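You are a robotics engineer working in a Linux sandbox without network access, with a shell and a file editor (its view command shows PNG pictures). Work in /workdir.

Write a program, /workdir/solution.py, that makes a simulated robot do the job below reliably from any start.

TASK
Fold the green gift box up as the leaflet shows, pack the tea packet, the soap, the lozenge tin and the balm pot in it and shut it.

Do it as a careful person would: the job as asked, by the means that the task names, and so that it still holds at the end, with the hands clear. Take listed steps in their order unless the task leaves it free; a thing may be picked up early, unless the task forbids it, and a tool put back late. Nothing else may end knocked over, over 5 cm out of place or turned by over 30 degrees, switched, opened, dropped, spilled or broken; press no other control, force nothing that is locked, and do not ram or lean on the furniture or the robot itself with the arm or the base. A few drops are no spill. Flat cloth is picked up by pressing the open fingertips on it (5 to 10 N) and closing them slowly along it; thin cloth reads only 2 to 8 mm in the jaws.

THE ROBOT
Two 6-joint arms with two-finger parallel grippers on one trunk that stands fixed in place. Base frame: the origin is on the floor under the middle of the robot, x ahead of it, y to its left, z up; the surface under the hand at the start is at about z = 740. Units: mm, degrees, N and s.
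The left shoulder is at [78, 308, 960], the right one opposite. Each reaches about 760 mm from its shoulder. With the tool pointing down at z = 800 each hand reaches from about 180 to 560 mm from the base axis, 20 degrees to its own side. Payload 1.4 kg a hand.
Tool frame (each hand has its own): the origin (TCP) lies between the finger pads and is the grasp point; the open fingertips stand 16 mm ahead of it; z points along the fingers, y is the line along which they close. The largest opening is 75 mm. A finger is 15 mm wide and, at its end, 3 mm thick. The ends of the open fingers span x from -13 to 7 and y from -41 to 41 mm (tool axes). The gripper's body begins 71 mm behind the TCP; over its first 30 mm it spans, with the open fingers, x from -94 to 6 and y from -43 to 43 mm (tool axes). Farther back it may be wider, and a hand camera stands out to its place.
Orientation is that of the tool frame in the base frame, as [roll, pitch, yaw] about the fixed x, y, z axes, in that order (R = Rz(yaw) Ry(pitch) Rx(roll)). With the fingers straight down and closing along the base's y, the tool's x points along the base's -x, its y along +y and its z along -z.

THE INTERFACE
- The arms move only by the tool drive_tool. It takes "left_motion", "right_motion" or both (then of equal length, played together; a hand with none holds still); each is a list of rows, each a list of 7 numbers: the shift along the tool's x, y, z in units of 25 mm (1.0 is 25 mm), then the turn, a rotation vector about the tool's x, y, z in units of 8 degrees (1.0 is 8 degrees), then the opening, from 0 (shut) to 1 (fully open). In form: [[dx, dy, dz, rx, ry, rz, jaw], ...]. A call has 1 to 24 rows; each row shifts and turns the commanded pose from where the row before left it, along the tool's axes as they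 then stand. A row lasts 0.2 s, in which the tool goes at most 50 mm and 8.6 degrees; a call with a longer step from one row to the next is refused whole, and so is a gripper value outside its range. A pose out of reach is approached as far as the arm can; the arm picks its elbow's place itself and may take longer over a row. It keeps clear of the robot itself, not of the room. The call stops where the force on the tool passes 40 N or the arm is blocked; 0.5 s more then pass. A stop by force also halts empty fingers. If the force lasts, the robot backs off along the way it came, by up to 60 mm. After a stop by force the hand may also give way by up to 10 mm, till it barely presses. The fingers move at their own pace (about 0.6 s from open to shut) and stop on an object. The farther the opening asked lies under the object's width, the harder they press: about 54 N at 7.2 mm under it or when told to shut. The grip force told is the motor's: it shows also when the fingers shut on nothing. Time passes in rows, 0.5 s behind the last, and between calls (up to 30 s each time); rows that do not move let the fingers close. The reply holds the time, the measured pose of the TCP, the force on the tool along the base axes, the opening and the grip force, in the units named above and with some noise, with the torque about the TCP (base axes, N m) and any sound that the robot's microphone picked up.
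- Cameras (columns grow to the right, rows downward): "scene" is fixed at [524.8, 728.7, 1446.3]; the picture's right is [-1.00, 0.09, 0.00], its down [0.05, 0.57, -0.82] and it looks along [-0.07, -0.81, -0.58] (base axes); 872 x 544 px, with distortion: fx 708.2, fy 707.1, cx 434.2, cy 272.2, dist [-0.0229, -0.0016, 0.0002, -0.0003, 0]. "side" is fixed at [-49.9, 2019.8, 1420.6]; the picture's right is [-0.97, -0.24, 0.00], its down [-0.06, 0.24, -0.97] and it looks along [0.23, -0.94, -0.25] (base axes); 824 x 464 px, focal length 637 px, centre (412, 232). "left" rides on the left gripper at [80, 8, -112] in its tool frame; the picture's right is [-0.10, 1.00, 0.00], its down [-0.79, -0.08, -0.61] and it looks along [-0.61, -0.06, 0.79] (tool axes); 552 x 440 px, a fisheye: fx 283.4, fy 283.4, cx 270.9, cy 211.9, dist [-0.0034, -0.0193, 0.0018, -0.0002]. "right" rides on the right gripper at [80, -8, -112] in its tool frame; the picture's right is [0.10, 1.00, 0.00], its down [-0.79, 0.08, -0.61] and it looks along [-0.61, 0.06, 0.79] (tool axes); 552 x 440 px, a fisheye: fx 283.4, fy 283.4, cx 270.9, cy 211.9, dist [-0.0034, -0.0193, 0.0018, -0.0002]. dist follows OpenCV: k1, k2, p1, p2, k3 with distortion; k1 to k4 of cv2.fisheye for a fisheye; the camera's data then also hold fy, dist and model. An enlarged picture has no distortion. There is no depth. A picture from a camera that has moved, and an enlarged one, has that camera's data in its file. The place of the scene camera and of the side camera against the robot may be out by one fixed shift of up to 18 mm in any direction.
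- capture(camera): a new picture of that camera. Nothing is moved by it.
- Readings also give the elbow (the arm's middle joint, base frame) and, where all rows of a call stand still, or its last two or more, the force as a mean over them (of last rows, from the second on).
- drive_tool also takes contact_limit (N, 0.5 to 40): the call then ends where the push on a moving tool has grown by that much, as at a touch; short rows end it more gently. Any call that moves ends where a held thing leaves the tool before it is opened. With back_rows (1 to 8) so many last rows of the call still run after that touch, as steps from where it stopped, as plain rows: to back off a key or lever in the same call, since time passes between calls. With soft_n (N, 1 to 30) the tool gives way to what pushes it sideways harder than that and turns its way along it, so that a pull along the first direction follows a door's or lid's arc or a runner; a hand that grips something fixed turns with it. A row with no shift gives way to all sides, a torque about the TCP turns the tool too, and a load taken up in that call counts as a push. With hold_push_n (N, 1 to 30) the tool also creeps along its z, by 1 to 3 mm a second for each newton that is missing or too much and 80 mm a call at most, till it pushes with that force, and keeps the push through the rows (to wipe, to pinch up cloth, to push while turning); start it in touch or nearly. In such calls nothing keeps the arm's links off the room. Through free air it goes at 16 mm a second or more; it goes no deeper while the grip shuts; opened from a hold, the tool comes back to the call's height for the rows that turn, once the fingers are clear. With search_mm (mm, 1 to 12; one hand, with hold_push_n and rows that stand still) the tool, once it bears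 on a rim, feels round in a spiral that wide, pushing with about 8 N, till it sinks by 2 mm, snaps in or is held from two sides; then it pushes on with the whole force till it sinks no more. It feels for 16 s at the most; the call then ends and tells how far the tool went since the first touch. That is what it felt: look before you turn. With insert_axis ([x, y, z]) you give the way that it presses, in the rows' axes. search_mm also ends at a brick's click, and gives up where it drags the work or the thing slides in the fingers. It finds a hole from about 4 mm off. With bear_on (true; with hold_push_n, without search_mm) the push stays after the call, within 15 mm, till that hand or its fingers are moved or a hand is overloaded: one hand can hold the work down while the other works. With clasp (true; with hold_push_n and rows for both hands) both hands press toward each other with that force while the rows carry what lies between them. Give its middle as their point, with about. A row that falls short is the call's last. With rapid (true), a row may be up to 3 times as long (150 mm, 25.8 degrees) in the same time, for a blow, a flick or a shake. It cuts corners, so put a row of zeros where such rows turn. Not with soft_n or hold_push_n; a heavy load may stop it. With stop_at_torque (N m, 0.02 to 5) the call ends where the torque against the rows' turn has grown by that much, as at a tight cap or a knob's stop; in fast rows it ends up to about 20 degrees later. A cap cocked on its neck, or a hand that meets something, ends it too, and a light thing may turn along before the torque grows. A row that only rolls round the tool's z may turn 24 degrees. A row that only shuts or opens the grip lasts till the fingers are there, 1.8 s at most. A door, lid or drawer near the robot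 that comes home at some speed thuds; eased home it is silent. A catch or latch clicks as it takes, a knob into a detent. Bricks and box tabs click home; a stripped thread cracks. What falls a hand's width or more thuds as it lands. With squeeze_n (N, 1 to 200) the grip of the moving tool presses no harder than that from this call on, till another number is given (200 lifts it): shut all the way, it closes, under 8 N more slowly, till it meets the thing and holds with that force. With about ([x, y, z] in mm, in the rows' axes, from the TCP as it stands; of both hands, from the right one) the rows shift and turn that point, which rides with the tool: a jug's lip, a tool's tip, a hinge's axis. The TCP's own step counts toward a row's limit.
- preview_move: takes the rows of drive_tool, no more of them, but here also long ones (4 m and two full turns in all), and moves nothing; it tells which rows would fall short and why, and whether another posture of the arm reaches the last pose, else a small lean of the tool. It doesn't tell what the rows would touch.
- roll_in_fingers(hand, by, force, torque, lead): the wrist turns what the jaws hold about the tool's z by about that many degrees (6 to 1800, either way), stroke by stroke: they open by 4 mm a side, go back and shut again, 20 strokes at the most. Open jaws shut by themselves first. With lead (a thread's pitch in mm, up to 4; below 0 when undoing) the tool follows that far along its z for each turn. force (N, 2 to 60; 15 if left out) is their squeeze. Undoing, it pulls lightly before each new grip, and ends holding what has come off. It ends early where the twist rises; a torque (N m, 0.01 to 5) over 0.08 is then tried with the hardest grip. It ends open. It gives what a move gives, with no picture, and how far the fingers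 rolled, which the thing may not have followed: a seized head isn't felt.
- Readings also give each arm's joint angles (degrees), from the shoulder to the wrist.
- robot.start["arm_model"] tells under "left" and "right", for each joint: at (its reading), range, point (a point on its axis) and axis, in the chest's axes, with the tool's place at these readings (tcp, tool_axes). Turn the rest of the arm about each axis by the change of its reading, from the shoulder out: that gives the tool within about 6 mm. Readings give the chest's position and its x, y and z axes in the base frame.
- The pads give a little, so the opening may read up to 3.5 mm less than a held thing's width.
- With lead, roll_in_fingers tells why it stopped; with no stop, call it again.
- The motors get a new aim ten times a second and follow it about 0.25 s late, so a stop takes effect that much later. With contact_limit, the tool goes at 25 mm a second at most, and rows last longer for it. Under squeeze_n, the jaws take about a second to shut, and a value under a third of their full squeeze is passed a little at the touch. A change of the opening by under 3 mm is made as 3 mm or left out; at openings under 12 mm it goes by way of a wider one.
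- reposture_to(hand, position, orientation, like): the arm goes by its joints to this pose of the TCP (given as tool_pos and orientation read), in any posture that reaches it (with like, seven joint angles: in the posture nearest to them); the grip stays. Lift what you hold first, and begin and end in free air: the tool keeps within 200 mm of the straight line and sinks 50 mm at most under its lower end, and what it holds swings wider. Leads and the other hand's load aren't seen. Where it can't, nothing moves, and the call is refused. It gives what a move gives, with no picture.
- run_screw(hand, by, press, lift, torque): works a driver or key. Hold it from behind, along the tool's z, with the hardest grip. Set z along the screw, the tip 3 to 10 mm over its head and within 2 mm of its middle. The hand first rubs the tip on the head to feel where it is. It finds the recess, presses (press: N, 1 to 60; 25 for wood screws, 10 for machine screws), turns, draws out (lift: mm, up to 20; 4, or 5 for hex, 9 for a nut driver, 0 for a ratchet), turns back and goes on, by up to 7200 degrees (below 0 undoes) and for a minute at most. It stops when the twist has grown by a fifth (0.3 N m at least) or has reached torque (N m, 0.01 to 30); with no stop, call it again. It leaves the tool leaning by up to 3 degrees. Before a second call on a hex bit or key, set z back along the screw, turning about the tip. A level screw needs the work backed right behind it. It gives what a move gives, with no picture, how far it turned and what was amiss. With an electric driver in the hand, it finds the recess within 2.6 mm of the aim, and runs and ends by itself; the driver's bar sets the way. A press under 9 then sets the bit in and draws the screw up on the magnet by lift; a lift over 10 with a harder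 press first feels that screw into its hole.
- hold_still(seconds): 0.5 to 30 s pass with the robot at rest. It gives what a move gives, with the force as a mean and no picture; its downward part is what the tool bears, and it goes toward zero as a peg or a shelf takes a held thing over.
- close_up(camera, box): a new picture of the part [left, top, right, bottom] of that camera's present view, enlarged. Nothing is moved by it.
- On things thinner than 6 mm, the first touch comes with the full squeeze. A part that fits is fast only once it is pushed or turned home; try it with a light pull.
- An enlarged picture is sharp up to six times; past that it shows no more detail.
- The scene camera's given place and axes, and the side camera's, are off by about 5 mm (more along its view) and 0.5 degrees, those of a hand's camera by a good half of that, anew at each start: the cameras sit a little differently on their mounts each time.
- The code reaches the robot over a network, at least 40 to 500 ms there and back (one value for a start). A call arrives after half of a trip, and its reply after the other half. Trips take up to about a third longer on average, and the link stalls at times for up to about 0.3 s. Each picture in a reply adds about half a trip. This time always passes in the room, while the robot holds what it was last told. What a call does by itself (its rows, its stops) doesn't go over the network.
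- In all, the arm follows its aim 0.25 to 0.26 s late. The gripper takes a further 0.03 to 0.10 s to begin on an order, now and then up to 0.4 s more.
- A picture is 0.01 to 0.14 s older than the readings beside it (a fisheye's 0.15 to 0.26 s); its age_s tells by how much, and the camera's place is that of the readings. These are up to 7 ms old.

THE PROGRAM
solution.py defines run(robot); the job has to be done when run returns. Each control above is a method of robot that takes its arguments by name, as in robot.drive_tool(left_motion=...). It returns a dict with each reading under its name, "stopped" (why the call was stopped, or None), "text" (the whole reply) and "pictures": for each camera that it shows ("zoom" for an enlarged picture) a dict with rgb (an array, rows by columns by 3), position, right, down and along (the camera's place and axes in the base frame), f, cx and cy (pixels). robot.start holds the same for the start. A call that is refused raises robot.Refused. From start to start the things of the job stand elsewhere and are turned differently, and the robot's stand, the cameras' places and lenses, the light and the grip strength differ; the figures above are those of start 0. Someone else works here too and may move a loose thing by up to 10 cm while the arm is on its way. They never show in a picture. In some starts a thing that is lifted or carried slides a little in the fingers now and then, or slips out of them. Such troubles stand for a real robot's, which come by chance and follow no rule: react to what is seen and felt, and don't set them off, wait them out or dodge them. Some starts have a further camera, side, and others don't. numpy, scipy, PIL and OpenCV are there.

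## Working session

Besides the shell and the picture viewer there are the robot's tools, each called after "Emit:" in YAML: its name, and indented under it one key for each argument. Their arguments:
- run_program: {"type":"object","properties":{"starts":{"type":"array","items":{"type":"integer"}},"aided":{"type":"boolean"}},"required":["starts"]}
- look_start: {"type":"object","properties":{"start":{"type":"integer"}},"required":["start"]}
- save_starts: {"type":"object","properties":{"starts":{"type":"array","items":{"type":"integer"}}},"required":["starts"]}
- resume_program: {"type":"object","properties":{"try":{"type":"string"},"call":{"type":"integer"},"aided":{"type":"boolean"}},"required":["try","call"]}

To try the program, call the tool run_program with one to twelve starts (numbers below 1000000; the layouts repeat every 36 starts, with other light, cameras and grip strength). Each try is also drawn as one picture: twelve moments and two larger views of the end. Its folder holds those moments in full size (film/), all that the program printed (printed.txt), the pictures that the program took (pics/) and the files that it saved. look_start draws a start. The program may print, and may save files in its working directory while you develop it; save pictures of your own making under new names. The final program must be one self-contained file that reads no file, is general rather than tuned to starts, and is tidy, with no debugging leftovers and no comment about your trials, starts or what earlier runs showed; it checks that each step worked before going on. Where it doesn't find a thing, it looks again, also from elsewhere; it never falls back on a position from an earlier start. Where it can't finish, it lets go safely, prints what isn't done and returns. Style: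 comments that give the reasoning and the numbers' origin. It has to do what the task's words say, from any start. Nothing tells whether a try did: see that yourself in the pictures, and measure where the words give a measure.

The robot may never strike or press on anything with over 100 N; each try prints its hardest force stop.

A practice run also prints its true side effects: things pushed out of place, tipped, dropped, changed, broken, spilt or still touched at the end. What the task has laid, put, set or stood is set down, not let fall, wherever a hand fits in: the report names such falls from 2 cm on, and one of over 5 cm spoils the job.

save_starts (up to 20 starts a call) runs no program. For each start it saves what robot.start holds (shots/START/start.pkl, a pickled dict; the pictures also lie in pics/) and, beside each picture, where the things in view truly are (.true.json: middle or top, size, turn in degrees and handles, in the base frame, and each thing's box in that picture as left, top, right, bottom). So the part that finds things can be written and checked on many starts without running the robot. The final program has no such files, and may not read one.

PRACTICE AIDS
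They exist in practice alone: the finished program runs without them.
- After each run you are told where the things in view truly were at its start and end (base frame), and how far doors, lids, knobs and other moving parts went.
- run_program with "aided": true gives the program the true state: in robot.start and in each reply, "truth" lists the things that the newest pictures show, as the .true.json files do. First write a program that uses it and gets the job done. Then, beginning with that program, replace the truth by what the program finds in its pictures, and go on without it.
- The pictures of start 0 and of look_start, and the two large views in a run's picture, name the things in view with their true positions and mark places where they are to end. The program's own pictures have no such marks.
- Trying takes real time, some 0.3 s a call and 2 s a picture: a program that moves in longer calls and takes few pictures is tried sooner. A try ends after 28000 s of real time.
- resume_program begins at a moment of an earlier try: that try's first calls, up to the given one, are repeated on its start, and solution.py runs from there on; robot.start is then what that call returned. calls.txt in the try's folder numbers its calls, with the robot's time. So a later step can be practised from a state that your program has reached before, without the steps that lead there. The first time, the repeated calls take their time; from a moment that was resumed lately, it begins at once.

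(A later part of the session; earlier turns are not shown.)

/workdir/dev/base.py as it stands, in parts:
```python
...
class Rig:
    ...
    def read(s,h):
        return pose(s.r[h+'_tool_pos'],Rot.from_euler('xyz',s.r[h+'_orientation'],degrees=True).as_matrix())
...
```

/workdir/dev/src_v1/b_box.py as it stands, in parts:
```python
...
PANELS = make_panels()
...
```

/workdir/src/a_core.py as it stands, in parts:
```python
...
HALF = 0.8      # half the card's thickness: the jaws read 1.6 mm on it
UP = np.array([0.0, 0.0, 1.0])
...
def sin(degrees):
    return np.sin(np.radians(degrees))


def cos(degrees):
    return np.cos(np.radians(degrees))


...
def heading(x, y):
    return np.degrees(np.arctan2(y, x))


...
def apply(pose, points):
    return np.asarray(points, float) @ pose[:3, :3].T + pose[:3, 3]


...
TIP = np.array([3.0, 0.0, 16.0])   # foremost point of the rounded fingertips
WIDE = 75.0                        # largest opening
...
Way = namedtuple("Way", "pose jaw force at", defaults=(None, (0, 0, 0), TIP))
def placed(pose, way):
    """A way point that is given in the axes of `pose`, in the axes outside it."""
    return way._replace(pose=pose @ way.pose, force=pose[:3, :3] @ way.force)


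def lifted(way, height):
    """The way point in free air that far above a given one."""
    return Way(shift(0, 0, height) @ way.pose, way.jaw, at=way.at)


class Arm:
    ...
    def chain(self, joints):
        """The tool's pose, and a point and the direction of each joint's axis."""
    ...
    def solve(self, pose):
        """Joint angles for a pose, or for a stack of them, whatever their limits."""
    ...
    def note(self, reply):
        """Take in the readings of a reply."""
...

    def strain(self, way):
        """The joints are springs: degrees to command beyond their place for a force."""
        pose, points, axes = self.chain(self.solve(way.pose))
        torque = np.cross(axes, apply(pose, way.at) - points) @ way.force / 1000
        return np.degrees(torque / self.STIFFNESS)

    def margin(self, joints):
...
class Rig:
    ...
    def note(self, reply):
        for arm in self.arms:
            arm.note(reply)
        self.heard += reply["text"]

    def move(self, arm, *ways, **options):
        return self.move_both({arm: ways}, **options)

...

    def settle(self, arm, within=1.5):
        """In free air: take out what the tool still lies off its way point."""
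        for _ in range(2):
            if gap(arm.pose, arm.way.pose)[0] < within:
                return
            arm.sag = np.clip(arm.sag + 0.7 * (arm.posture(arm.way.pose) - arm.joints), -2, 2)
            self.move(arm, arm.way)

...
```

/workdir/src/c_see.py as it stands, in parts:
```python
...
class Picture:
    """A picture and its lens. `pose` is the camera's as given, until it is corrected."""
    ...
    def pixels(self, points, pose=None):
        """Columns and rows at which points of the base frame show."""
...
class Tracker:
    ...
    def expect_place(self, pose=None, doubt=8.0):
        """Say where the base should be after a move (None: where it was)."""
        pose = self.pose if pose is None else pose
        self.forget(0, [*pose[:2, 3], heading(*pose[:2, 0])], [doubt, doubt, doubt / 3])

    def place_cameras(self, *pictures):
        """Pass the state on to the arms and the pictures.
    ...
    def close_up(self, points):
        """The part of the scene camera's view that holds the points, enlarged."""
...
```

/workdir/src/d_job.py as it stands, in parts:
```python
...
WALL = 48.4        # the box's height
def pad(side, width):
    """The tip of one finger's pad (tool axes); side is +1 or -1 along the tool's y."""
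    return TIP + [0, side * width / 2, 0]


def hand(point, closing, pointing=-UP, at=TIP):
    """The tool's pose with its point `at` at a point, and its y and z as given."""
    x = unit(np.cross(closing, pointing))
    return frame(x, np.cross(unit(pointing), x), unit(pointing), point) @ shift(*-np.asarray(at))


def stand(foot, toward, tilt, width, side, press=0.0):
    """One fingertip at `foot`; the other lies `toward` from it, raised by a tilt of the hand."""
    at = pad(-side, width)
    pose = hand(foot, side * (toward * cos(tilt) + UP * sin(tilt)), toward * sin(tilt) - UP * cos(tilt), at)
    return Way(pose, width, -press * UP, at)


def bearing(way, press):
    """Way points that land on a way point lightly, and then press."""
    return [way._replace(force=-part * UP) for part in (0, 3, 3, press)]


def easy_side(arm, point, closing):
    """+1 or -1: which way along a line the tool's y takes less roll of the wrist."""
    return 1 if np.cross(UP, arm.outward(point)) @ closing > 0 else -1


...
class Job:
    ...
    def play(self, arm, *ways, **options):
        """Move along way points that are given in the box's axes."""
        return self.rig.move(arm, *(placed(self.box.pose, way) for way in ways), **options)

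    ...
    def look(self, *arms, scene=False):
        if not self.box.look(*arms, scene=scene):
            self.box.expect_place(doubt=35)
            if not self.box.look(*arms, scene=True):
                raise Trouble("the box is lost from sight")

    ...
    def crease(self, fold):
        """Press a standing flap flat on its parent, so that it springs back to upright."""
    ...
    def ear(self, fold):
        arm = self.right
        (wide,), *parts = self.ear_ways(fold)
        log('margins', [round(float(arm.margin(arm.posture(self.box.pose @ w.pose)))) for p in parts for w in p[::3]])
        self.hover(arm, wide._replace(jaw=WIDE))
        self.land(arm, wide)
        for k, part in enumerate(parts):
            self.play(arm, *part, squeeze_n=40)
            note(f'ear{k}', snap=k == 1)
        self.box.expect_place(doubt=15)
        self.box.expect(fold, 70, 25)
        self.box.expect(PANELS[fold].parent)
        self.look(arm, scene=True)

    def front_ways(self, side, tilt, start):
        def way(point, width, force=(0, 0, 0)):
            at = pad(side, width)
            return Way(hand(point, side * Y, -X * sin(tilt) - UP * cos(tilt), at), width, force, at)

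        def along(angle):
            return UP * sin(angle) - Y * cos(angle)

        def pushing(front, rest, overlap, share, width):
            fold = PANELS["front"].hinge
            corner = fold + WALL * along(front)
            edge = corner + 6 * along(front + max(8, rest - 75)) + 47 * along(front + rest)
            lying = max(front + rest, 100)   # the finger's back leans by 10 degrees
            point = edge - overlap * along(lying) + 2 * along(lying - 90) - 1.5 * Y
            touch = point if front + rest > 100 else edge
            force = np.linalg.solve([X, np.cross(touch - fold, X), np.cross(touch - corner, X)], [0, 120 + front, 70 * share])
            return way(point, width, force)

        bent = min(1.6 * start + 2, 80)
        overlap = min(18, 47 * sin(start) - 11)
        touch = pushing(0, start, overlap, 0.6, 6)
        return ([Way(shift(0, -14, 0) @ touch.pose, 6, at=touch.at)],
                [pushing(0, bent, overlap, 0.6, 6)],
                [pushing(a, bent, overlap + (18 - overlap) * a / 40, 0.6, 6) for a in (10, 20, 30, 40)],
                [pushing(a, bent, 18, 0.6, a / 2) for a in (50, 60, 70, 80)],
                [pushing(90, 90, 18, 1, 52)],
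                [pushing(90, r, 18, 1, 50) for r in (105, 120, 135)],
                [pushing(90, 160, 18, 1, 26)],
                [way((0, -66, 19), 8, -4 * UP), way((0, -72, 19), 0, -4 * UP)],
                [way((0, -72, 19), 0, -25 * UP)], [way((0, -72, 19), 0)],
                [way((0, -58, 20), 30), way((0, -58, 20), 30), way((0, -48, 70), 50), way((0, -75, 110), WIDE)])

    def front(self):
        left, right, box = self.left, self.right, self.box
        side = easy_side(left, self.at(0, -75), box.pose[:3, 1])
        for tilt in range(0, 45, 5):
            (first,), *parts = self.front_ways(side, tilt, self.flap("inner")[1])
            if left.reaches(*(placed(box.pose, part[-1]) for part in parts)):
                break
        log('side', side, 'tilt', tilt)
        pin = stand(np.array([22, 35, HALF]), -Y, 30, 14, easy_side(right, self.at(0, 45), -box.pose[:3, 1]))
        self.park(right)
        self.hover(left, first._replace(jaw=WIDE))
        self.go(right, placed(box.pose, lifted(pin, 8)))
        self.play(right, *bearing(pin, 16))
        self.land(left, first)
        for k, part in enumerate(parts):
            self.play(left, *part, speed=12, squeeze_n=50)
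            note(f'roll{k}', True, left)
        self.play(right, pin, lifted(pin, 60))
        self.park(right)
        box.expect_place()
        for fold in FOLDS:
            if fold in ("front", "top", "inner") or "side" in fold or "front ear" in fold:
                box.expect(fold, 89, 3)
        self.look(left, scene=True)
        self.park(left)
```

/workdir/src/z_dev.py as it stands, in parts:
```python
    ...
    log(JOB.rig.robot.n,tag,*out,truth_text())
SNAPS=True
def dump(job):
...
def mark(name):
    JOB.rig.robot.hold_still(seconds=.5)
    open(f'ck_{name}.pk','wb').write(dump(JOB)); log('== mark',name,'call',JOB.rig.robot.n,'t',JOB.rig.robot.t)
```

Emit:
resume_program:
  try: "022_start6"
  call: 148
  aided: true

```text
start 6: the program ran to its end; ended at 492 s after 157 calls; force stops 0; side effects: none; picture: runs/027_start6/film.png
truly, at the start (base frame, mm): green gift box middle [497.0, -212.0, 741.0], turned 171.0 degrees; tea packet middle [379.0, 76.0, 758.0], turned -97.0 degrees; green gift box inside top [497.0, -214.0, 742.0], turned 171.0 degrees; soap middle [395.0, 170.0, 758.0], turned -97.0 degrees; lozenge tin middle [478.0, 156.0, 757.0], turned -97.0 degrees; balm pot middle [462.0, 62.0, 757.0], turned -99.0 degrees; green gift box right side middle [388.0, -195.0, 741.0], turned to 0.0 degrees (shut 90.0, open 0.0); green gift box right back ear middle [372.0, -293.0, 741.0], turned to 0.0 degrees (shut 90.0, open 0.0); goods board middle [429.0, 116.0, 744.0], turned -99.0 degrees; green gift box right front ear middle [404.0, -94.0, 741.0], turned to -0.0 degrees (shut 90.0, open 0.0); green gift box back wall middle [481.0, -311.0, 741.0], turned to -0.0 degrees (shut 90.0, open 0.0); green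 gift box right lid wing middle [365.0, -392.0, 741.0], turned to 0.0 degrees (shut 90.0, open 0.0); green gift box front wall middle [513.0, -113.0, 741.0], turned to -0.0 degrees (shut 90.0, open 0.0); green gift box wall top middle [517.0, -87.0, 741.0], turned to -0.0 degrees (shut 90.0, open 0.0); green gift box inner wall middle [521.0, -60.0, 741.0], turned to -0.0 degrees (shut 90.0, open 0.0); green gift box lid middle [466.0, -405.0, 741.0], turned to 0.0 degrees (shut 90.0, open 0.0)
truly, at the end (base frame, mm): green gift box middle [418.0, -186.0, 741.0], turned -173.0 degrees; tea packet middle [380.0, 77.0, 758.0], turned -97.0 degrees; green gift box inside top [418.0, -188.0, 742.0], turned -173.0 degrees; soap middle [395.0, 171.0, 758.0], turned -97.0 degrees; lozenge tin middle [478.0, 158.0, 757.0], turned -97.0 degrees; balm pot middle [463.0, 63.0, 757.0], turned -99.0 degrees; green gift box right lid wing middle [344.0, -396.0, 741.0], turned to 0.1 degrees (shut 90.0, open 0.0); green gift box right back ear middle [364.0, -270.0, 769.0], turned to 83.0 degrees (shut 90.0, open 0.0); green gift box lid middle [443.0, -380.0, 741.0], turned to -0.0 degrees (shut 90.0, open 0.0); green gift box lid flap middle [455.0, -470.0, 741.0], turned to 0.1 degrees (shut 90.0, open 0.0); green gift box back wall middle [431.0, -285.0, 741.0], turned to 0.0 degrees (shut 90.0, open 0.0); green gift box right side middle [328.0, -198.0, 765.0], turned to 80.1 degrees (shut 90.0, open 0.0); goods board middle [429.0, 117.0, 744.0], turned -99.0 degrees; green gift box left back ear middle [492.0, -257.0, 768.0], turned to 74.6 degrees (shut 90.0, open 0.0); green gift box left lid wing middle [544.0, -370.0, 741.0], turned to 0.1 degrees (shut 90.0, open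 0.0); green gift box right front ear middle [346.0, -117.0, 770.0], turned to 80.8 degrees (shut 90.0, open 0.0)
truly, parts that move: green gift box right side turns from 90 (shut) to 0 (open) degrees: 0 at the start, 0 to 146.8 on the way, 80.1 at the end; green gift box right back ear turns from 90 (shut) to 0 (open) degrees: 0 at the start, -17.9 to 158.5 on the way, 83 at the end; green gift box right front ear turns from 90 (shut) to 0 (open) degrees: -0 at the start, -17.8 to 158.9 on the way, 80.8 at the end; green gift box back wall turns from 90 (shut) to 0 (open) degrees: -0 at the start, -0.5 to 0.3 on the way, 0 at the end; green gift box right lid wing turns from 90 (shut) to 0 (open) degrees: 0 at the start, 0 to 0.1 on the way, 0.1 at the end; green gift box front wall turns from 90 (shut) to 0 (open) degrees: -0 at the start, -0 to 1 on the way, 0 at the end; green gift box wall top turns from 90 (shut) to 0 (open) degrees: -0 at the start, -0 to 22 on the way, 7.3 at the end; green gift box inner wall turns from 90 (shut) to 0 (open) degrees: -0 at the start, -0.2 to 46.2 on the way, 20.2 at the end
```

```bash
cd /workdir/src; X='ear[02]|carried|peak' ./lg
```

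```text
== runs/027_start6
155 over r[38,-1,2] lag[-7,1,-1] F[-1,-1,17] w27/4 | 425 -223 176 rs:147 rfe:-18 rbe:-18 ls:76
157 flat r[63,1,7] lag[-22,-1,-4] F[0,-1,20] w21/7 | 425 -223 176 rs:142 rfe:-12 rbe:-13
160 seen | 431 -225 175 rs:82 rfe:-5 rbe:-5
167 over r[-32,-4,0] lag[1,4,0] F[-1,2,17] w28/5 | 430 -225 176 ls:144 lfe:-10 lbe:-10
169 flat r[-57,-3,5] lag[16,3,-3] F[-2,-1,17] w21/6 | 429 -225 176 ls:142
172 seen | 413 -224 178 ls:82 lfe:0 lbe:0
172  look rs  395/429 413 -227 178 rs:82 rfe:-5 rbe:-5 ls:86  ERR ls:4
== mark sides call 173 t 265.6
179 seen | 424 -226 175 rs:82
margins [54, 54, 50, 50, 53, 37, 36, 52, 50, 35]
188 ear1 r[79,-40,19] lag[-2,-5,4] F[-2,-0,12] w2/34 | 422 -227 173 rfe:159
191 seen | 422 -225 173 
margins [2, 2, 26, 27, 28, 27, 27, 28, 27, 13]
198 ear1 r[-64,-24,20] lag[-5,4,3] F[-2,-4,14] w2/33 | 423 -229 175 lfe:154
201 seen | 423 -230 175 
207 seen | 426 -226 190 rs:82
margins [48, 48, 56, 54, 55, 53, 53, 54, 54, 38]
215 ear1 r[77,41,20] lag[0,4,2] F[-5,1,8] w2/33 | 425 -225 191 rbe:158
218 seen | 426 -225 191 
margins [22, 22, 28, 29, 29, 28, 28, 29, 29, 15]
226 ear1 r[-66,27,19] lag[-4,-2,4] F[8,1,14] w2/33 | 435 -208 182 lbe:147
229 seen | 435 -208 182 
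235 seen | 407 -177 188 rs:83
== mark ears call 236 t 394.8
244 tilted 36 w62 r[28,-109,-0] lag[-6,1,1] F[6,-3,23] w36/0 | 406 -175 188 ls:92 lfe:90
248 seen | 413 -181 187 rs:80 rfe:81 ls:83 lfe:82
256 tilted 36 w62 r[23,-109,-1] lag[-1,1,2] F[-2,-2,20] w61/5 | 413 -179 187 top:22 inn:32
260 seen | 414 -182 187 top:6 inn:11
260  look rs  425/487 412 -185 187 top:2 inn:16 rs:82 rfe:83 rbe:82 ls:83 lfe:83 lbe:75  ERR top:-4 inn:5
262  look r  125/130 412 -185 187 inn:17 rs:82 rfe:83 rbe:82 ls:83 lfe:83 lbe:75  ERR top:-4 inn:6
266 tilted 36 w60 r[24,-107,-0] lag[-2,4,1] F[2,-2,19] w55/6 | 414 -183 187 top:19 inn:46
270 seen | 415 -188 187 top:7 inn:20 lfe:76
270  look rs  433/483 414 -191 187 top:4 inn:25 rs:82 rfe:83 rbe:82 ls:83 lfe:77 lbe:75  ERR top:-3 inn:5
== mark top call 271 t 446.3
side -1 tilt 20
274  look l  156/163 414 -191 187 top:5 inn:24 rs:82 rfe:83 rbe:82 ls:83 lfe:75 lbe:75  ERR inn:4
281 roll0 l[-4,-169,33] lag[4,3,-9] F[3,-5,-0] w5/0 | 418 -187 187 ls:84
283 roll1 l[-6,-117,82] lag[6,-8,-17] F[1,-4,1] w5/0 | 418 -187 187 
285 roll2 l[-7,-41,104] lag[7,-28,-27] F[7,-12,-2] w40/0 | 418 -187 187 
287 roll3 l[1,-29,60] lag[-1,-18,-4] F[4,-9,0] w52/0 | 418 -187 187 
289 roll4 l[8,-44,16] lag[-8,-6,17] F[6,-10,0] w49/0 | 418 -187 187 
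291 roll5 l[10,-56,5] lag[-10,-3,18] F[-4,7,4] w26/0 | 418 -187 187 
293 roll6 l[7,-79,5] lag[-7,7,14] F[-3,7,1] w0/41 | 418 -187 187 
295 roll7 l[12,-82,-1] lag[-12,10,20] F[-1,5,20] w0/41 | 418 -187 187 
297 roll8 l[3,-75,15] lag[-3,3,4] F[4,-8,-1] w0/42 | 418 -187 187 
299 roll9 l[-2,-78,111] lag[2,3,-1] F[-4,7,1] w75/0 | 418 -187 187 
303 seen | 418 -186 187 ls:83
303  look ls  305/369 417 -189 187 fro:93 top:89 inn:89 rs:81 rfe:79 rbe:82 ls:84 lfe:76 lbe:74  ERR fro:93 top:82 inn:69
== mark front call 305 t 491.8
end 491.8 real 505
```

```bash
cd /workdir/src
python3 - <<'E'
s=open('d_job.py').read()
i=s.index("    def front_ways(self"); k=s.index("    def front(self")
s=s[:i]+'''    def front_ways(self, side, tilt, start):
        fold = PANELS["front"].hinge

        def way(y, z, lean, width, force=(0, 0), finger=-1):
            at = pad(side * finger, width)
            closing, down = Y * cos(lean) + UP * sin(lean), Y * sin(lean) - UP * cos(lean)
            aside = tilt * max(0, 1 - lean / 30)
            return Way(hand(fold + (0, y, z), side * closing, down * cos(aside) - X * sin(aside), at), width, (0, *force), at)

        def lifting(front, rest, lean, width, force):
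            y, z = sum(length * np.array([-cos(a), sin(a)]) for length, a in (
                (WALL, front), (6, front + 12), (24, front + rest), (3, front + rest - 90)))
            return way(y, z, lean, width, force, 1)

        return ([way(-115, 12, 30, 6, finger=1)],
                [way(-88, 13, 30, 6, (0.5, 0), 1), lifting(0, 60, 30, 6, (1, 0.3))],
                [lifting(a, 60, 30 + a / 4, 6 + a * 0.7, (1.5, 0.3)) for a in (10, 20, 30, 40)],
                [*(lifting(a, 60, 42, 36, (2, -0.3)) for a in (50, 60, 70)), way(-3, 38, 42, 36, (3, -1))],
                [way(-3, 38, 30, 33, (3, -1.5)), way(-3, 38, 15, 28, (3, -2))],
                [way(-3, 38, 0, 23, (3, -3))],
                [way(-2, 30, 0, 16, (3, -6)), way(-2, 22, 0, 12, (3, -7))],
                [way(-2, 22, 0, 8, (3, -4))._replace(jaw=0)],
                [way(-2, 20, 0, 8, (2, -25))._replace(jaw=0)], [way(-2, 22, 0, 8)._replace(jaw=0)],
                [way(-12, 22, 0, 30), way(-12, 22, 0, 30), way(-22, 70, 0, 50), way(-70, 110, 0, WIDE)])

'''+s[k:]
s=s.replace("""        self.play(right, *bearing(pin, 16))
""","""        self.play(right, *bearing(pin, 16))
        box.expect_place(doubt=4)
        self.look(left)
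""")
open('d_job.py','w').write(s)
E
cat > e4.py <<'E'
def script(j):
    j.front()
    mark('front')
E
./mk e4.py 027 top
```

```text
resume 027_start6 271
```

Emit:
resume_program:
  try: "027_start6"
  call: 271
  aided: true

```text
start 6: the program ran to its end; ended at 495 s after 35 calls; force stops 0; side effects: none; picture: runs/028_start6/film.png
truly, at the start (base frame, mm): green gift box middle [497.0, -212.0, 741.0], turned 171.0 degrees; tea packet middle [379.0, 76.0, 758.0], turned -97.0 degrees; green gift box inside top [497.0, -214.0, 742.0], turned 171.0 degrees; soap middle [395.0, 170.0, 758.0], turned -97.0 degrees; lozenge tin middle [478.0, 156.0, 757.0], turned -97.0 degrees; balm pot middle [462.0, 62.0, 757.0], turned -99.0 degrees; green gift box right side middle [388.0, -195.0, 741.0], turned to 0.0 degrees (shut 90.0, open 0.0); green gift box right back ear middle [372.0, -293.0, 741.0], turned to 0.0 degrees (shut 90.0, open 0.0); goods board middle [429.0, 116.0, 744.0], turned -99.0 degrees; green gift box right front ear middle [404.0, -94.0, 741.0], turned to -0.0 degrees (shut 90.0, open 0.0); green gift box back wall middle [481.0, -311.0, 741.0], turned to -0.0 degrees (shut 90.0, open 0.0); green gift box right lid wing middle [365.0, -392.0, 741.0], turned to 0.0 degrees (shut 90.0, open 0.0); green gift box front wall middle [513.0, -113.0, 741.0], turned to -0.0 degrees (shut 90.0, open 0.0); green gift box wall top middle [517.0, -87.0, 741.0], turned to -0.0 degrees (shut 90.0, open 0.0); green gift box inner wall middle [521.0, -60.0, 741.0], turned to -0.0 degrees (shut 90.0, open 0.0); green gift box lid middle [466.0, -405.0, 741.0], turned to 0.0 degrees (shut 90.0, open 0.0)
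truly, at the end (base frame, mm): green gift box middle [418.0, -186.0, 741.0], turned -172.0 degrees; tea packet middle [380.0, 77.0, 758.0], turned -97.0 degrees; green gift box inside top [418.0, -188.0, 743.0], turned -172.0 degrees; soap middle [395.0, 171.0, 758.0], turned -97.0 degrees; lozenge tin middle [478.0, 158.0, 757.0], turned -97.0 degrees; balm pot middle [463.0, 63.0, 757.0], turned -99.0 degrees; green gift box right lid wing middle [344.0, -397.0, 741.0], turned to 0.1 degrees (shut 90.0, open 0.0); green gift box right back ear middle [364.0, -270.0, 769.0], turned to 83.0 degrees (shut 90.0, open 0.0); green gift box lid middle [444.0, -380.0, 741.0], turned to 0.0 degrees (shut 90.0, open 0.0); green gift box lid flap middle [456.0, -470.0, 741.0], turned to 0.1 degrees (shut 90.0, open 0.0); green gift box back wall middle [431.0, -285.0, 741.0], turned to -0.0 degrees (shut 90.0, open 0.0); green gift box right side middle [328.0, -198.0, 765.0], turned to 80.3 degrees (shut 90.0, open 0.0); goods board middle [429.0, 117.0, 744.0], turned -99.0 degrees; green gift box left back ear middle [492.0, -257.0, 768.0], turned to 74.6 degrees (shut 90.0, open 0.0); green gift box left lid wing middle [544.0, -370.0, 741.0], turned to 0.1 degrees (shut 90.0, open 0.0); green gift box right front ear middle [347.0, -119.0, 770.0], turned to 83.6 degrees (shut 90.0, open 0.0)
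truly, parts that move: green gift box right side turns from 90 (shut) to 0 (open) degrees: 0 at the start, 0 to 146.8 on the way, 80.3 at the end; green gift box right back ear turns from 90 (shut) to 0 (open) degrees: 0 at the start, -17.9 to 158.5 on the way, 83 at the end; green gift box right front ear turns from 90 (shut) to 0 (open) degrees: -0 at the start, -17.8 to 158.9 on the way, 83.6 at the end; green gift box back wall turns from 90 (shut) to 0 (open) degrees: -0 at the start, -0.5 to 0.3 on the way, -0 at the end; green gift box right lid wing turns from 90 (shut) to 0 (open) degrees: 0 at the start, 0 to 0.1 on the way, 0.1 at the end; green gift box front wall turns from 90 (shut) to 0 (open) degrees: -0 at the start, -0 to 97.8 on the way, 55.2 at the end; green gift box wall top turns from 90 (shut) to 0 (open) degrees: -0 at the start, -0 to 38.6 on the way, 20.7 at the end; green gift box inner wall turns from 90 (shut) to 0 (open) degrees: -0 at the start, -0.2 to 47.3 on the way, 24.6 at the end
```

```bash
cd /workdir/src; ./lg
```

```text
== runs/028_start6
side -1 tilt 20
274  look l  267/279 414 -191 187 top:4 inn:25 rs:82 rfe:80 rbe:82 ls:83 lfe:75 lbe:75  ERR inn:4
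277  look l  214/231 416 -189 187 top:5 inn:24 rs:82 rfe:80 rbe:82 ls:83 lfe:75 lbe:75  ERR inn:4
282 roll0 l[-1,-167,22] lag[1,23,-2] F[2,-8,4] w5/0 | 418 -186 188 top:9 inn:28 rs:80 rfe:81 rbe:83 ls:84 lfe:76 lbe:75
284 roll1 l[-3,-119,63] lag[3,4,-3] F[-2,-1,0] w34/0 | 418 -186 188 fro:28 top:22 inn:47
286 roll2 l[-2,-71,56] lag[2,-8,-18] F[4,-7,4] w34/0 | 418 -186 188 fro:92 top:14 inn:30 rs:79 rfe:100 lfe:108
288 roll3 l[-2,-65,57] lag[2,-13,-19] F[2,-5,5] w28/2 | 418 -186 188 fro:96 top:24 inn:43 rfe:120 lfe:141
290 roll4 l[-2,-60,59] lag[2,-19,-21] F[2,-5,6] w22/0 | 418 -186 188 fro:98 top:30 inn:46 rfe:124 lfe:152
292 roll5 l[-3,-52,57] lag[3,-26,-35] F[5,-11,11] w12/0 | 418 -186 188 top:32 lfe:146
294 roll6 l[-4,-48,58] lag[4,-30,-36] F[3,-6,9] w0/42 | 418 -186 188 top:34
296 roll7 l[-0,-52,45] lag[0,-26,-25] F[0,1,31] w0/42 | 418 -186 188 top:38 inn:42 lfe:144
298 roll8 l[-6,-50,58] lag[6,-28,-36] F[3,-3,6] w0/41 | 418 -186 188 rfe:126 lfe:141
300 roll9 l[-1,-146,112] lag[1,1,-2] F[-7,11,2] w75/0 | 418 -186 188 fro:55 top:21 inn:25 rs:80 rfe:84 lfe:86
304 seen | 418 -186 188 
304  look ls  309/382 417 -190 188 fro:94 top:89 inn:89 rs:81 rfe:81 rbe:82 ls:85 lfe:85 lbe:74  ERR fro:39 top:68 inn:64
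== mark front call 306 t 495.2
end 495.2 real 107
```

```bash
cd /workdir/src; python3 - <<'E'
s=open('a_core.py').read()
s=s.replace('''    def strain(self, way):
        """The joints are springs: degrees to command beyond their place for a force."""
        pose, points, axes = self.chain(self.solve(way.pose))
        torque = np.cross(axes, apply(pose, way.at) - points) @ way.force / 1000
        return np.degrees(torque / self.STIFFNESS)
''','''    def levers(self, way):
        """Each joint's torque (N m) per newton along each axis."""
        pose, points, axes = self.chain(self.solve(way.pose))
        return np.cross(axes, apply(pose, way.at) - points) / 1000

    def strain(self, way):
        """The joints are springs: degrees to command beyond their place for a force."""
        return np.degrees(self.levers(way) @ way.force / self.STIFFNESS)

    @property
    def lag(self):
        """From the working point of the tool to where it should be."""
        return apply(self.way.pose, self.way.at) - apply(self.pose, self.way.at)

    def missing_force(self):
        """The force that the lag stands for."""
        levers = self.levers(self.way)
        return np.linalg.solve(1000 * levers.T / self.STIFFNESS @ levers + 0.5 * np.eye(3), self.lag)
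''')
s=s.replace('''    def settle(self''','''    def follow(self, arm, *ways, most=4.0, **options):
        """Keep to a path under an unknown load, making up for up to `most` N of it as it shows."""
        for way in ways:
            if not self.move(arm, way._replace(force=way.force + arm.load), **options):
                return False
            arm.load = arm.load + 0.7 * arm.missing_force()
            arm.load *= most / max(most, np.linalg.norm(arm.load))
        return True

    def settle(self''')
open('a_core.py','w').write(s)
s=open('d_job.py').read()
i=s.index("        def lifting(front"); k=s.index("    def front(self")
s=s[:i]+'''        low = max(11, 47 * sin(start) - 16)
        overlap = (47 * sin(start) + 1 - low) / cos(20)

        def along(*parts):
            return sum(length * np.array([-cos(angle), sin(angle)]) for length, angle in parts)

        def fingertip(front, rest):
            lying = max(front + rest, 70)
            return along((WALL, front), (6, front + rest / 4), (47, front + rest), (-overlap, lying), (3, lying - 90))

        def lifting(front, rest, ahead=0):
            return way(*fingertip(front, rest) + (ahead, 0), 30 + front / 9, min(2 + 1.3 * front, 62), (1.5 * (ahead == 0), 0), 1)

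        def rolling(rest):
            y, z = fingertip(87, rest) - (-4, 38)
            return way(y - 4, z + 38, max(0, heading(y, z)), np.hypot(y, max(z, 0)), (1.5, -rest / 60), 1)

        bent = max(start + 25, 60)
        return ([lifting(0, start, -14)],
                [lifting(0, start + 5), lifting(5, bent - 10), lifting(15, bent)],
                [lifting(a, bent + 5) for a in (28, 41, 54)],
                [lifting(a, 72) for a in (66, 77, 85)],
                [rolling(75)],
                [rolling(90), rolling(105)],
                [rolling(120), rolling(135)],
                [rolling(150), rolling(165)],
                [way(-2, 22, 0, 8, (1, -3))._replace(jaw=0)],
                [way(-2, 20, 0, 8, (1, -25))._replace(jaw=0)], [way(-2, 22, 0, 8)._replace(jaw=0)],
                [way(-12, 22, 0, 30), way(-22, 70, 0, 50), way(-70, 110, 0, WIDE)])

'''+s[k:]
s=s.replace("""        for k, part in enumerate(parts):
            self.play(left, *part, speed=12, squeeze_n=50)
            note(f'roll{k}', True, left)""","""        left.load = np.zeros(3)
        for k, part in enumerate(parts):
            self.rig.follow(left, *(placed(box.pose, w) for w in part), speed=12, squeeze_n=50)
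            note(f'roll{k} {box.pose[:3,:3].T@left.way.force}', k > 5, left)""")
open('d_job.py','w').write(s)
E
./mk e4.py 027 top
```

```text
resume 027_start6 271
```

Emit:
resume_program:
  try: "027_start6"
  call: 271
  aided: true

```text
start 6: the program ran to its end; ended at 504 s after 42 calls; force stops 0; side effects: none; picture: runs/029_start6/film.png
truly, at the start (base frame, mm): green gift box middle [497.0, -212.0, 741.0], turned 171.0 degrees; tea packet middle [379.0, 76.0, 758.0], turned -97.0 degrees; green gift box inside top [497.0, -214.0, 742.0], turned 171.0 degrees; soap middle [395.0, 170.0, 758.0], turned -97.0 degrees; lozenge tin middle [478.0, 156.0, 757.0], turned -97.0 degrees; balm pot middle [462.0, 62.0, 757.0], turned -99.0 degrees; green gift box right side middle [388.0, -195.0, 741.0], turned to 0.0 degrees (shut 90.0, open 0.0); green gift box right back ear middle [372.0, -293.0, 741.0], turned to 0.0 degrees (shut 90.0, open 0.0); goods board middle [429.0, 116.0, 744.0], turned -99.0 degrees; green gift box right front ear middle [404.0, -94.0, 741.0], turned to -0.0 degrees (shut 90.0, open 0.0); green gift box back wall middle [481.0, -311.0, 741.0], turned to -0.0 degrees (shut 90.0, open 0.0); green gift box right lid wing middle [365.0, -392.0, 741.0], turned to 0.0 degrees (shut 90.0, open 0.0); green gift box front wall middle [513.0, -113.0, 741.0], turned to -0.0 degrees (shut 90.0, open 0.0); green gift box wall top middle [517.0, -87.0, 741.0], turned to -0.0 degrees (shut 90.0, open 0.0); green gift box inner wall middle [521.0, -60.0, 741.0], turned to -0.0 degrees (shut 90.0, open 0.0); green gift box lid middle [466.0, -405.0, 741.0], turned to 0.0 degrees (shut 90.0, open 0.0)
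truly, at the end (base frame, mm): green gift box middle [417.0, -186.0, 741.0], turned -172.0 degrees; tea packet middle [380.0, 77.0, 758.0], turned -97.0 degrees; green gift box inside top [418.0, -188.0, 743.0], turned -172.0 degrees; soap middle [395.0, 171.0, 758.0], turned -97.0 degrees; lozenge tin middle [478.0, 158.0, 757.0], turned -97.0 degrees; balm pot middle [463.0, 63.0, 757.0], turned -99.0 degrees; green gift box right lid wing middle [343.0, -397.0, 741.0], turned to 0.1 degrees (shut 90.0, open 0.0); green gift box right back ear middle [365.0, -270.0, 768.0], turned to 83.0 degrees (shut 90.0, open 0.0); green gift box lid middle [443.0, -380.0, 741.0], turned to 0.0 degrees (shut 90.0, open 0.0); green gift box lid flap middle [455.0, -471.0, 741.0], turned to 0.1 degrees (shut 90.0, open 0.0); green gift box back wall middle [430.0, -285.0, 741.0], turned to -0.0 degrees (shut 90.0, open 0.0); green gift box right side middle [329.0, -198.0, 765.0], turned to 82.7 degrees (shut 90.0, open 0.0); goods board middle [429.0, 117.0, 744.0], turned -99.0 degrees; green gift box left back ear middle [491.0, -257.0, 768.0], turned to 73.7 degrees (shut 90.0, open 0.0); green gift box left lid wing middle [543.0, -370.0, 741.0], turned to 0.1 degrees (shut 90.0, open 0.0); green gift box right front ear middle [347.0, -119.0, 769.0], turned to 83.6 degrees (shut 90.0, open 0.0)
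truly, parts that move: green gift box right side turns from 90 (shut) to 0 (open) degrees: 0 at the start, 0 to 87.8 on the way, 82.7 at the end; green gift box right back ear turns from 90 (shut) to 0 (open) degrees: 0 at the start, 0 to 83 on the way, 83 at the end; green gift box right front ear turns from 90 (shut) to 0 (open) degrees: -0 at the start, -0 to 96.7 on the way, 83.6 at the end; green gift box back wall turns from 90 (shut) to 0 (open) degrees: -0 at the start, -0 to -0 on the way, -0 at the end; green gift box right lid wing turns from 90 (shut) to 0 (open) degrees: 0 at the start, 0 to 0.1 on the way, 0.1 at the end; green gift box front wall turns from 90 (shut) to 0 (open) degrees: -0 at the start, -0 to 91.4 on the way, 51.3 at the end; green gift box wall top turns from 90 (shut) to 0 (open) degrees: -0 at the start, -0 to 53.8 on the way, 27.4 at the end; green gift box inner wall turns from 90 (shut) to 0 (open) degrees: -0 at the start, -0 to 125.3 on the way, 72.4 at the end
```

```bash
cd /workdir/src; ./lg
```

```text
== runs/029_start6
side -1 tilt 25
274  look l  265/278 414 -191 187 top:4 inn:25 rs:82 rfe:83 rbe:82 ls:83 lfe:75 lbe:75  ERR inn:5
277  look l  217/231 416 -190 188 top:5 inn:24 rs:82 rfe:83 rbe:82 ls:83 lfe:75 lbe:75  ERR inn:4
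283 roll0 [ 0.2  3.2 -1.5] l[-1,-139,47] lag[1,0,-0] F[0,-4,-1] w21/0 | 417 -186 188 fro:10 top:21 inn:45 rs:80 rfe:81 rbe:83 ls:83 lfe:76 lbe:74
286 roll1 [ 0.3  2.7 -1. ] l[1,-89,79] lag[-1,-3,-4] F[1,-4,0] w62/0 | 417 -186 188 fro:51 inn:47 lfe:82
289 roll2 [-0.3  2.  -2.1] l[1,-45,74] lag[-1,-4,-4] F[7,-6,2] w62/1 | 417 -186 188 fro:84 rfe:88 lfe:89
290 roll3 [-0.4  1.6 -3.5] l[-0,-45,69] lag[0,-0,-1] F[-3,3,3] w45/1 | 417 -186 188 top:23 inn:53
292 roll4 [-0.5  1.5 -4.3] l[1,-40,54] lag[-1,-3,-5] F[5,-7,5] w40/0 | 417 -186 188 fro:91 inn:69 rfe:97 lfe:99
294 roll5 [-0.9  1.8 -6.1] l[0,-44,40] lag[-0,-4,-7] F[5,-6,8] w32/1 | 417 -186 188 inn:101 rs:84 rfe:92 lfe:92
297 roll6 [-0.9  1.9 -6.6] l[-1,-57,39] lag[1,-5,-16] F[6,-10,10] w20/11 | 417 -187 188 top:25 inn:115 rs:85 ls:85
299 roll7 [-0.9  1.5 -6.9] l[-2,-77,38] lag[2,-1,-16] F[7,-11,11] w13/47 | 417 -187 188 fro:90 top:36 inn:121 rfe:90 lfe:90
301 roll8 [ -0.9   1.6 -28.9] l[4,-80,26] lag[-4,2,-6] F[1,2,32] w7/54 | 417 -187 188 top:53 inn:125 rs:88 ls:88
303 roll9 [-1.1  0.8 -3.8] l[-3,-76,38] lag[3,-2,-16] F[3,-1,9] w6/54 | 417 -187 187 
307 roll10 [-0.1  0.2 -1.3] l[0,-145,104] lag[-0,-0,6] F[-4,8,1] w74/0 | 417 -186 187 fro:52 top:27 inn:72 rs:83 rfe:84 ls:84 lfe:83
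311 seen | 417 -186 188 
311  look ls  373/429 417 -190 188 fro:46 top:86 inn:13 rs:83 rfe:83 rbe:82 ls:85 lfe:81 lbe:74  ERR fro:-5 top:59 inn:-60
== mark front call 313 t 503.6
end 503.6 real 126
```

```bash
cd /workdir/src
python3 - <<'E'
s=open('d_job.py').read()
i=s.index("        def fingertip(front"); k=s.index("    def front(self")
s=s[:i]+'''        def fingertip(front, rest, overlap):
            lying = max(front + rest, 70)
            top = np.clip(rest - 45, rest / 4, 90)
            return along((WALL, front), (6, front + top), (47, front + rest), (-overlap, lying), (2, lying - 90))

        def lifting(front, rest, ahead=0, overlap=overlap):
            return way(*fingertip(front, rest, overlap) + (ahead, 0), 30 + front / 9, min(2 + front, 50), (2 * (ahead == 0), 0), 1)

        def rolling(rest):
            y, z = fingertip(87, rest, 31) - (-4, 41)
            return way(y - 4, z + 41, np.clip(heading(y, z), 0, 40), np.hypot(y, max(z, 0)) + 2, (1.5, -5), 1)

        bent = max(start + 25, 60)
        return ([lifting(0, start, -14)],
                [lifting(0, start + 5), lifting(5, bent - 10), lifting(15, bent)],
                [lifting(a, bent) for a in (30, 45, 60, 72, 80)],
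                [lifting(60, 45), lifting(45, 32, -10), lifting(45, 32, -10, 31)],
                [lifting(a, b, 0, 31) for a, b in ((52, 36), (68, 42), (84, 50))],
                [rolling(62), rolling(75)],
                [rolling(90), rolling(105)],
                [rolling(120), rolling(135)],
                [rolling(150), rolling(165)],
                [way(-2, 30, 0, 8, (1, -3))._replace(jaw=0)],
                [way(-8, 30, 0, 20), way(-8, 12, 0, 20), way(-2, 12, 0, 8)._replace(jaw=0)],
                [way(-12, 12, 0, 30), way(-22, 70, 0, 50), way(-70, 110, 0, WIDE)])

'''+s[k:]
open('d_job.py','w').write(s)
E
./mk e4.py 027 top
```

```text
resume 027_start6 271
```

Emit:
resume_program:
  try: "027_start6"
  call: 271
  aided: true

```text
start 6: the program ran to its end; ended at 513 s after 49 calls; force stops 0; side effects: none; picture: runs/030_start6/film.png
truly, at the start (base frame, mm): green gift box middle [497.0, -212.0, 741.0], turned 171.0 degrees; tea packet middle [379.0, 76.0, 758.0], turned -97.0 degrees; green gift box inside top [497.0, -214.0, 742.0], turned 171.0 degrees; soap middle [395.0, 170.0, 758.0], turned -97.0 degrees; lozenge tin middle [478.0, 156.0, 757.0], turned -97.0 degrees; balm pot middle [462.0, 62.0, 757.0], turned -99.0 degrees; green gift box right side middle [388.0, -195.0, 741.0], turned to 0.0 degrees (shut 90.0, open 0.0); green gift box right back ear middle [372.0, -293.0, 741.0], turned to 0.0 degrees (shut 90.0, open 0.0); goods board middle [429.0, 116.0, 744.0], turned -99.0 degrees; green gift box right front ear middle [404.0, -94.0, 741.0], turned to -0.0 degrees (shut 90.0, open 0.0); green gift box back wall middle [481.0, -311.0, 741.0], turned to -0.0 degrees (shut 90.0, open 0.0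); green gift box right lid wing middle [365.0, -392.0, 741.0], turned to 0.0 degrees (shut 90.0, open 0.0); green gift box front wall middle [513.0, -113.0, 741.0], turned to -0.0 degrees (shut 90.0, open 0.0); green gift box wall top middle [517.0, -87.0, 741.0], turned to -0.0 degrees (shut 90.0, open 0.0); green gift box inner wall middle [521.0, -60.0, 741.0], turned to -0.0 degrees (shut 90.0, open 0.0); green gift box lid middle [466.0, -405.0, 741.0], turned to 0.0 degrees (shut 90.0, open 0.0)
truly, at the end (base frame, mm): green gift box middle [418.0, -187.0, 741.0], turned -172.0 degrees; tea packet middle [380.0, 77.0, 758.0], turned -97.0 degrees; green gift box inside top [418.0, -188.0, 743.0], turned -172.0 degrees; soap middle [395.0, 171.0, 758.0], turned -97.0 degrees; lozenge tin middle [478.0, 158.0, 757.0], turned -97.0 degrees; balm pot middle [463.0, 63.0, 757.0], turned -99.0 degrees; green gift box right lid wing middle [345.0, -397.0, 741.0], turned to 0.1 degrees (shut 90.0, open 0.0); green gift box right back ear middle [365.0, -270.0, 769.0], turned to 83.0 degrees (shut 90.0, open 0.0); green gift box lid middle [444.0, -380.0, 741.0], turned to -0.0 degrees (shut 90.0, open 0.0); green gift box lid flap middle [456.0, -471.0, 741.0], turned to 0.1 degrees (shut 90.0, open 0.0); green gift box back wall middle [432.0, -286.0, 741.0], turned to 0.0 degrees (shut 90.0, open 0.0); green gift box right side middle [329.0, -198.0, 765.0], turned to 81.9 degrees (shut 90.0, open 0.0); goods board middle [429.0, 117.0, 744.0], turned -99.0 degrees; green gift box left back ear middle [492.0, -258.0, 768.0], turned to 73.3 degrees (shut 90.0, open 0.0); green gift box left lid wing middle [545.0, -370.0, 741.0], turned to 0.1 degrees (shut 90.0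, open 0.0); green gift box right front ear middle [348.0, -119.0, 769.0], turned to 83.6 degrees (shut 90.0, open 0.0)
truly, parts that move: green gift box right side turns from 90 (shut) to 0 (open) degrees: 0 at the start, 0 to 82.2 on the way, 81.9 at the end; green gift box right back ear turns from 90 (shut) to 0 (open) degrees: 0 at the start, 0 to 83 on the way, 83 at the end; green gift box right front ear turns from 90 (shut) to 0 (open) degrees: -0 at the start, -0 to 117.9 on the way, 83.6 at the end; green gift box back wall turns from 90 (shut) to 0 (open) degrees: -0 at the start, -0 to -0 on the way, 0 at the end; green gift box right lid wing turns from 90 (shut) to 0 (open) degrees: 0 at the start, 0 to 0.1 on the way, 0.1 at the end; green gift box front wall turns from 90 (shut) to 0 (open) degrees: -0 at the start, -0 to 94 on the way, 53.3 at the end; green gift box wall top turns from 90 (shut) to 0 (open) degrees: -0 at the start, -0 to 41.4 on the way, 20.6 at the end; green gift box inner wall turns from 90 (shut) to 0 (open) degrees: -0 at the start, -0 to 59.5 on the way, 31.9 at the end
```

```bash
cd /workdir/src; ./lg
```

```text
== runs/030_start6
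side -1 tilt 20
274  look l  270/279 414 -191 187 top:5 inn:24 rs:82 rfe:80 rbe:82 ls:83 lfe:75 lbe:75  ERR inn:4
277  look l  216/231 416 -190 187 top:5 inn:24 rs:82 rfe:80 rbe:82 ls:83 lfe:75 lbe:75  ERR inn:4
283 roll0 [ 0.1  3.6 -2.1] l[-1,-139,47] lag[1,1,-0] F[-1,-3,0] w17/0 | 418 -187 188 fro:10 top:21 inn:46 rs:80 rfe:81 rbe:83 ls:83 lfe:76 lbe:74
288 roll1 [ 0.2  2.8 -2.1] l[0,-58,80] lag[-0,-1,-3] F[3,-4,2] w50/0 | 418 -187 188 fro:78 top:19 inn:43 rfe:87 lfe:88
291 roll2 [-0.2  1.2 -1.8] l[1,-131,50] lag[-1,2,4] F[4,-3,2] w47/0 | 418 -187 188 fro:37 top:10 inn:25 rfe:84 lfe:82
294 roll3 [ 0.   2.2 -1.5] l[-1,-69,69] lag[1,-1,-2] F[-4,-0,-1] w50/0 | 418 -187 188 fro:88 top:12 inn:27 rs:78 rfe:89 lfe:89
296 roll4 [ 0.2  2.2 -6.6] l[-1,-66,60] lag[1,6,1] F[2,-5,7] w30/0 | 418 -187 188 fro:91 top:18 inn:38 rfe:94 lfe:98
298 roll5 [ 0.   4.4 -7.7] l[-0,-64,59] lag[0,7,-9] F[4,-10,10] w27/0 | 418 -187 188 top:22 inn:46 lfe:100
301 roll6 [-0.3  3.9 -8.1] l[1,-61,57] lag[-1,2,-18] F[5,-13,12] w23/0 | 418 -187 188 top:27 inn:59 rs:81 rfe:95
304 roll7 [-0.6  3.1 -8.6] l[-0,-62,56] lag[0,-3,-22] F[-1,-1,12] w16/0 | 418 -187 188 top:33 lfe:98
306 roll8 [-0.7  2.2 -6.8] l[-2,-66,57] lag[2,-12,-27] F[0,-1,11] w0/42 | 418 -187 188 fro:93 top:36 inn:48 rfe:112 lfe:117
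310 roll9 [-0.6  0.8 -3.9] l[-6,-65,55] lag[6,-13,-43] F[2,-2,14] w0/42 | 418 -187 188 top:41 inn:44 rfe:118 lfe:125
314 roll10 [ 0.2 -0.4 -2.6] l[2,-152,102] lag[-2,6,8] F[-3,5,1] w74/0 | 418 -187 188 fro:54 top:21 inn:32 rfe:84 lfe:83
318 seen | 418 -187 188 
318  look ls  331/379 417 -190 188 fro:63 top:90 inn:90 rs:82 rfe:83 rbe:82 ls:84 lfe:83 lbe:74  ERR fro:10 top:69 inn:58
== mark front call 320 t 513.1
end 513.1 real 141
```

```bash
cd /workdir/src
python3 - <<'E'
s=open('d_job.py').read()
i=s.index("        def fingertip(front"); k=s.index("    def front(self")
s=s[:i]+'''        def fingertip(front, rest):
            lying = max(front + rest, 70)
            return along((WALL, front), (6, front + min(rest / 3, 25)), (47, front + rest), (-overlap, lying), (2, lying - 90))

        def lifting(front, rest, ahead=0):
            return way(*fingertip(front, rest) + (ahead, 0), 30 + front / 9, min(2 + 1.3 * front, 62), (0, 0) if ahead else (2.3, -1.5), 1)

        def rolling(rest):
            y, z = fingertip(84, rest) - (-6, 38)
            return way(y - 6, z + 38, max(0, heading(y, z)), np.hypot(y, max(z, 0)), (1.5, -1.5 - rest / 50), 1)

        bent = max(start + 25, 65)
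        return ([lifting(0, start, -14)],
                [lifting(0, start + 5), lifting(12, bent)],
                [lifting(a, bent) for a in (28, 44, 60, 72, 81)],
                [rolling(75), rolling(90), rolling(105)],
                [rolling(120), rolling(135)],
                [way(-4, 30, 0, 20, (1, -4)), way(-3, 28, 0, 10, (1, -4))._replace(jaw=0)],
                [way(-10, 28, 0, 24), way(-9, 16, 0, 22, (0, -5))],
                [way(-2, 16, 0, 8, (0, -3))._replace(jaw=0)],
                [way(-12, 22, 0, 30), way(-22, 70, 0, 50), way(-70, 110, 0, WIDE)])

'''+s[k:]
s=s.replace("hand(fold + (0, y, z)","hand(fold + (40, y, z)").replace("np.array([22, 35, HALF])","np.array([35, 35, HALF])")
s=s.replace("for k, part in enumerate(parts):\n            self.rig.follow","for k, part in enumerate(parts[:-1]):\n            self.rig.follow")
s=s.replace("""        self.play(right, pin, lifted(pin, 60))
""","""        mark('squeezed')
        self.play(left, parts[-2][0], squeeze_n=8)
        ridge = stand(np.array([-60, -71.5, 51]), -Y, 35, 2, easy_side(right, self.at(0, 45), -box.pose[:3, 1]))
        self.play(right, pin, lifted(pin, 65), lifted(ridge, 12))
        self.rig.settle(right)
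        note('over', True, (left, right))
        for f in (12, 20, 28):
            self.play(right, *(bearing(ridge, f) if f == 12 else [ridge._replace(force=-f * UP)]))
            note(f'press{f}', f == 28, (left, right))
        self.play(right, ridge, lifted(ridge, 25), lifted(pin, 80))
        note('lifted', False, (left, right))
        self.play(left, *parts[-1])
""")
open('d_job.py','w').write(s)
s=open('z_dev.py').read()
s=s.replace("    out=[]\n","    elif TRUTH: JOB.rig.robot.close_up(camera='scene',box=near_box(apply(arms[0].pose,TIP)))\n    out=[]\n").replace("SNAPS=True","""SNAPS=True; TRUTH=False
def near_box(p):
    w=Picture(JOB.rig.robot.start['pictures']['scene']); JOB.box.place_cameras(w); u,v=w.pixels(p); return [int(u-50),int(v-40),int(u+50),int(v+40)]""")
open('z_dev.py','w').write(s)
E
./mk e4.py 027 top
```

```text
resume 027_start6 271
```

Emit:
resume_program:
  try: "027_start6"
  call: 271
  aided: true

```text
start 6: the program ran to its end; ended at 510 s after 44 calls; force stops 0; side effects: none; picture: runs/031_start6/film.png
truly, at the start (base frame, mm): green gift box middle [497.0, -212.0, 741.0], turned 171.0 degrees; tea packet middle [379.0, 76.0, 758.0], turned -97.0 degrees; green gift box inside top [497.0, -214.0, 742.0], turned 171.0 degrees; soap middle [395.0, 170.0, 758.0], turned -97.0 degrees; lozenge tin middle [478.0, 156.0, 757.0], turned -97.0 degrees; balm pot middle [462.0, 62.0, 757.0], turned -99.0 degrees; green gift box right side middle [388.0, -195.0, 741.0], turned to 0.0 degrees (shut 90.0, open 0.0); green gift box right back ear middle [372.0, -293.0, 741.0], turned to 0.0 degrees (shut 90.0, open 0.0); goods board middle [429.0, 116.0, 744.0], turned -99.0 degrees; green gift box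 right front ear middle [404.0, -94.0, 741.0], turned to -0.0 degrees (shut 90.0, open 0.0); green gift box back wall middle [481.0, -311.0, 741.0], turned to -0.0 degrees (shut 90.0, open 0.0); green gift box right lid wing middle [365.0, -392.0, 741.0], turned to 0.0 degrees (shut 90.0, open 0.0); green gift box front wall middle [513.0, -113.0, 741.0], turned to -0.0 degrees (shut 90.0, open 0.0); green gift box wall top middle [517.0, -87.0, 741.0], turned to -0.0 degrees (shut 90.0, open 0.0); green gift box inner wall middle [521.0, -60.0, 741.0], turned to -0.0 degrees (shut 90.0, open 0.0); green gift box lid middle [466.0, -405.0, 741.0], turned to 0.0 degrees (shut 90.0, open 0.0)
truly, at the end (base frame, mm): green gift box middle [412.0, -186.0, 741.0], turned -174.0 degrees; tea packet middle [380.0, 77.0, 758.0], turned -97.0 degrees; green gift box inside top [413.0, -187.0, 742.0], turned -174.0 degrees; soap middle [395.0, 171.0, 758.0], turned -97.0 degrees; lozenge tin middle [478.0, 158.0, 757.0], turned -97.0 degrees; balm pot middle [463.0, 63.0, 757.0], turned -99.0 degrees; green gift box right back ear middle [358.0, -270.0, 768.0], turned to 80.3 degrees (shut 90.0, open 0.0); green gift box right lid wing middle [334.0, -395.0, 741.0], turned to 0.1 degrees (shut 90.0, open 0.0); green gift box lid middle [434.0, -380.0, 741.0], turned to -0.0 degrees (shut 90.0, open 0.0); green gift box back wall middle [424.0, -285.0, 741.0], turned to 0.0 degrees (shut 90.0, open 0.0); green gift box left back ear middle [485.0, -258.0, 768.0], turned to 75.2 degrees (shut 90.0, open 0.0); green gift box right side middle [324.0, -196.0, 765.0], turned to 82.7 degrees (shut 90.0, open 0.0); green gift box lid flap middle [444.0, -471.0, 741.0], turned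 to 0.1 degrees (shut 90.0, open 0.0); green gift box left lid wing middle [535.0, -372.0, 741.0], turned to 0.1 degrees (shut 90.0, open 0.0); green gift box left side middle [501.0, -176.0, 765.0], turned to 82.6 degrees (shut 90.0, open 0.0); green gift box right front ear middle [344.0, -117.0, 769.0], turned to 83.7 degrees (shut 90.0, open 0.0)
truly, parts that move: green gift box right side turns from 90 (shut) to 0 (open) degrees: 0 at the start, 0 to 87.4 on the way, 82.7 at the end; green gift box right back ear turns from 90 (shut) to 0 (open) degrees: 0 at the start, 0 to 83 on the way, 80.3 at the end; green gift box right front ear turns from 90 (shut) to 0 (open) degrees: -0 at the start, -0 to 97.4 on the way, 83.7 at the end; green gift box back wall turns from 90 (shut) to 0 (open) degrees: -0 at the start, -0 to -0 on the way, 0 at the end; green gift box right lid wing turns from 90 (shut) to 0 (open) degrees: 0 at the start, 0 to 0.1 on the way, 0.1 at the end; green gift box front wall turns from 90 (shut) to 0 (open) degrees: -0 at the start, -0 to 91.3 on the way, 51.7 at the end; green gift box wall top turns from 90 (shut) to 0 (open) degrees: -0 at the start, -0 to 33.7 on the way, 16.6 at the end; green gift box inner wall turns from 90 (shut) to 0 (open) degrees: -0 at the start, -0 to 125.4 on the way, 75 at the end
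```

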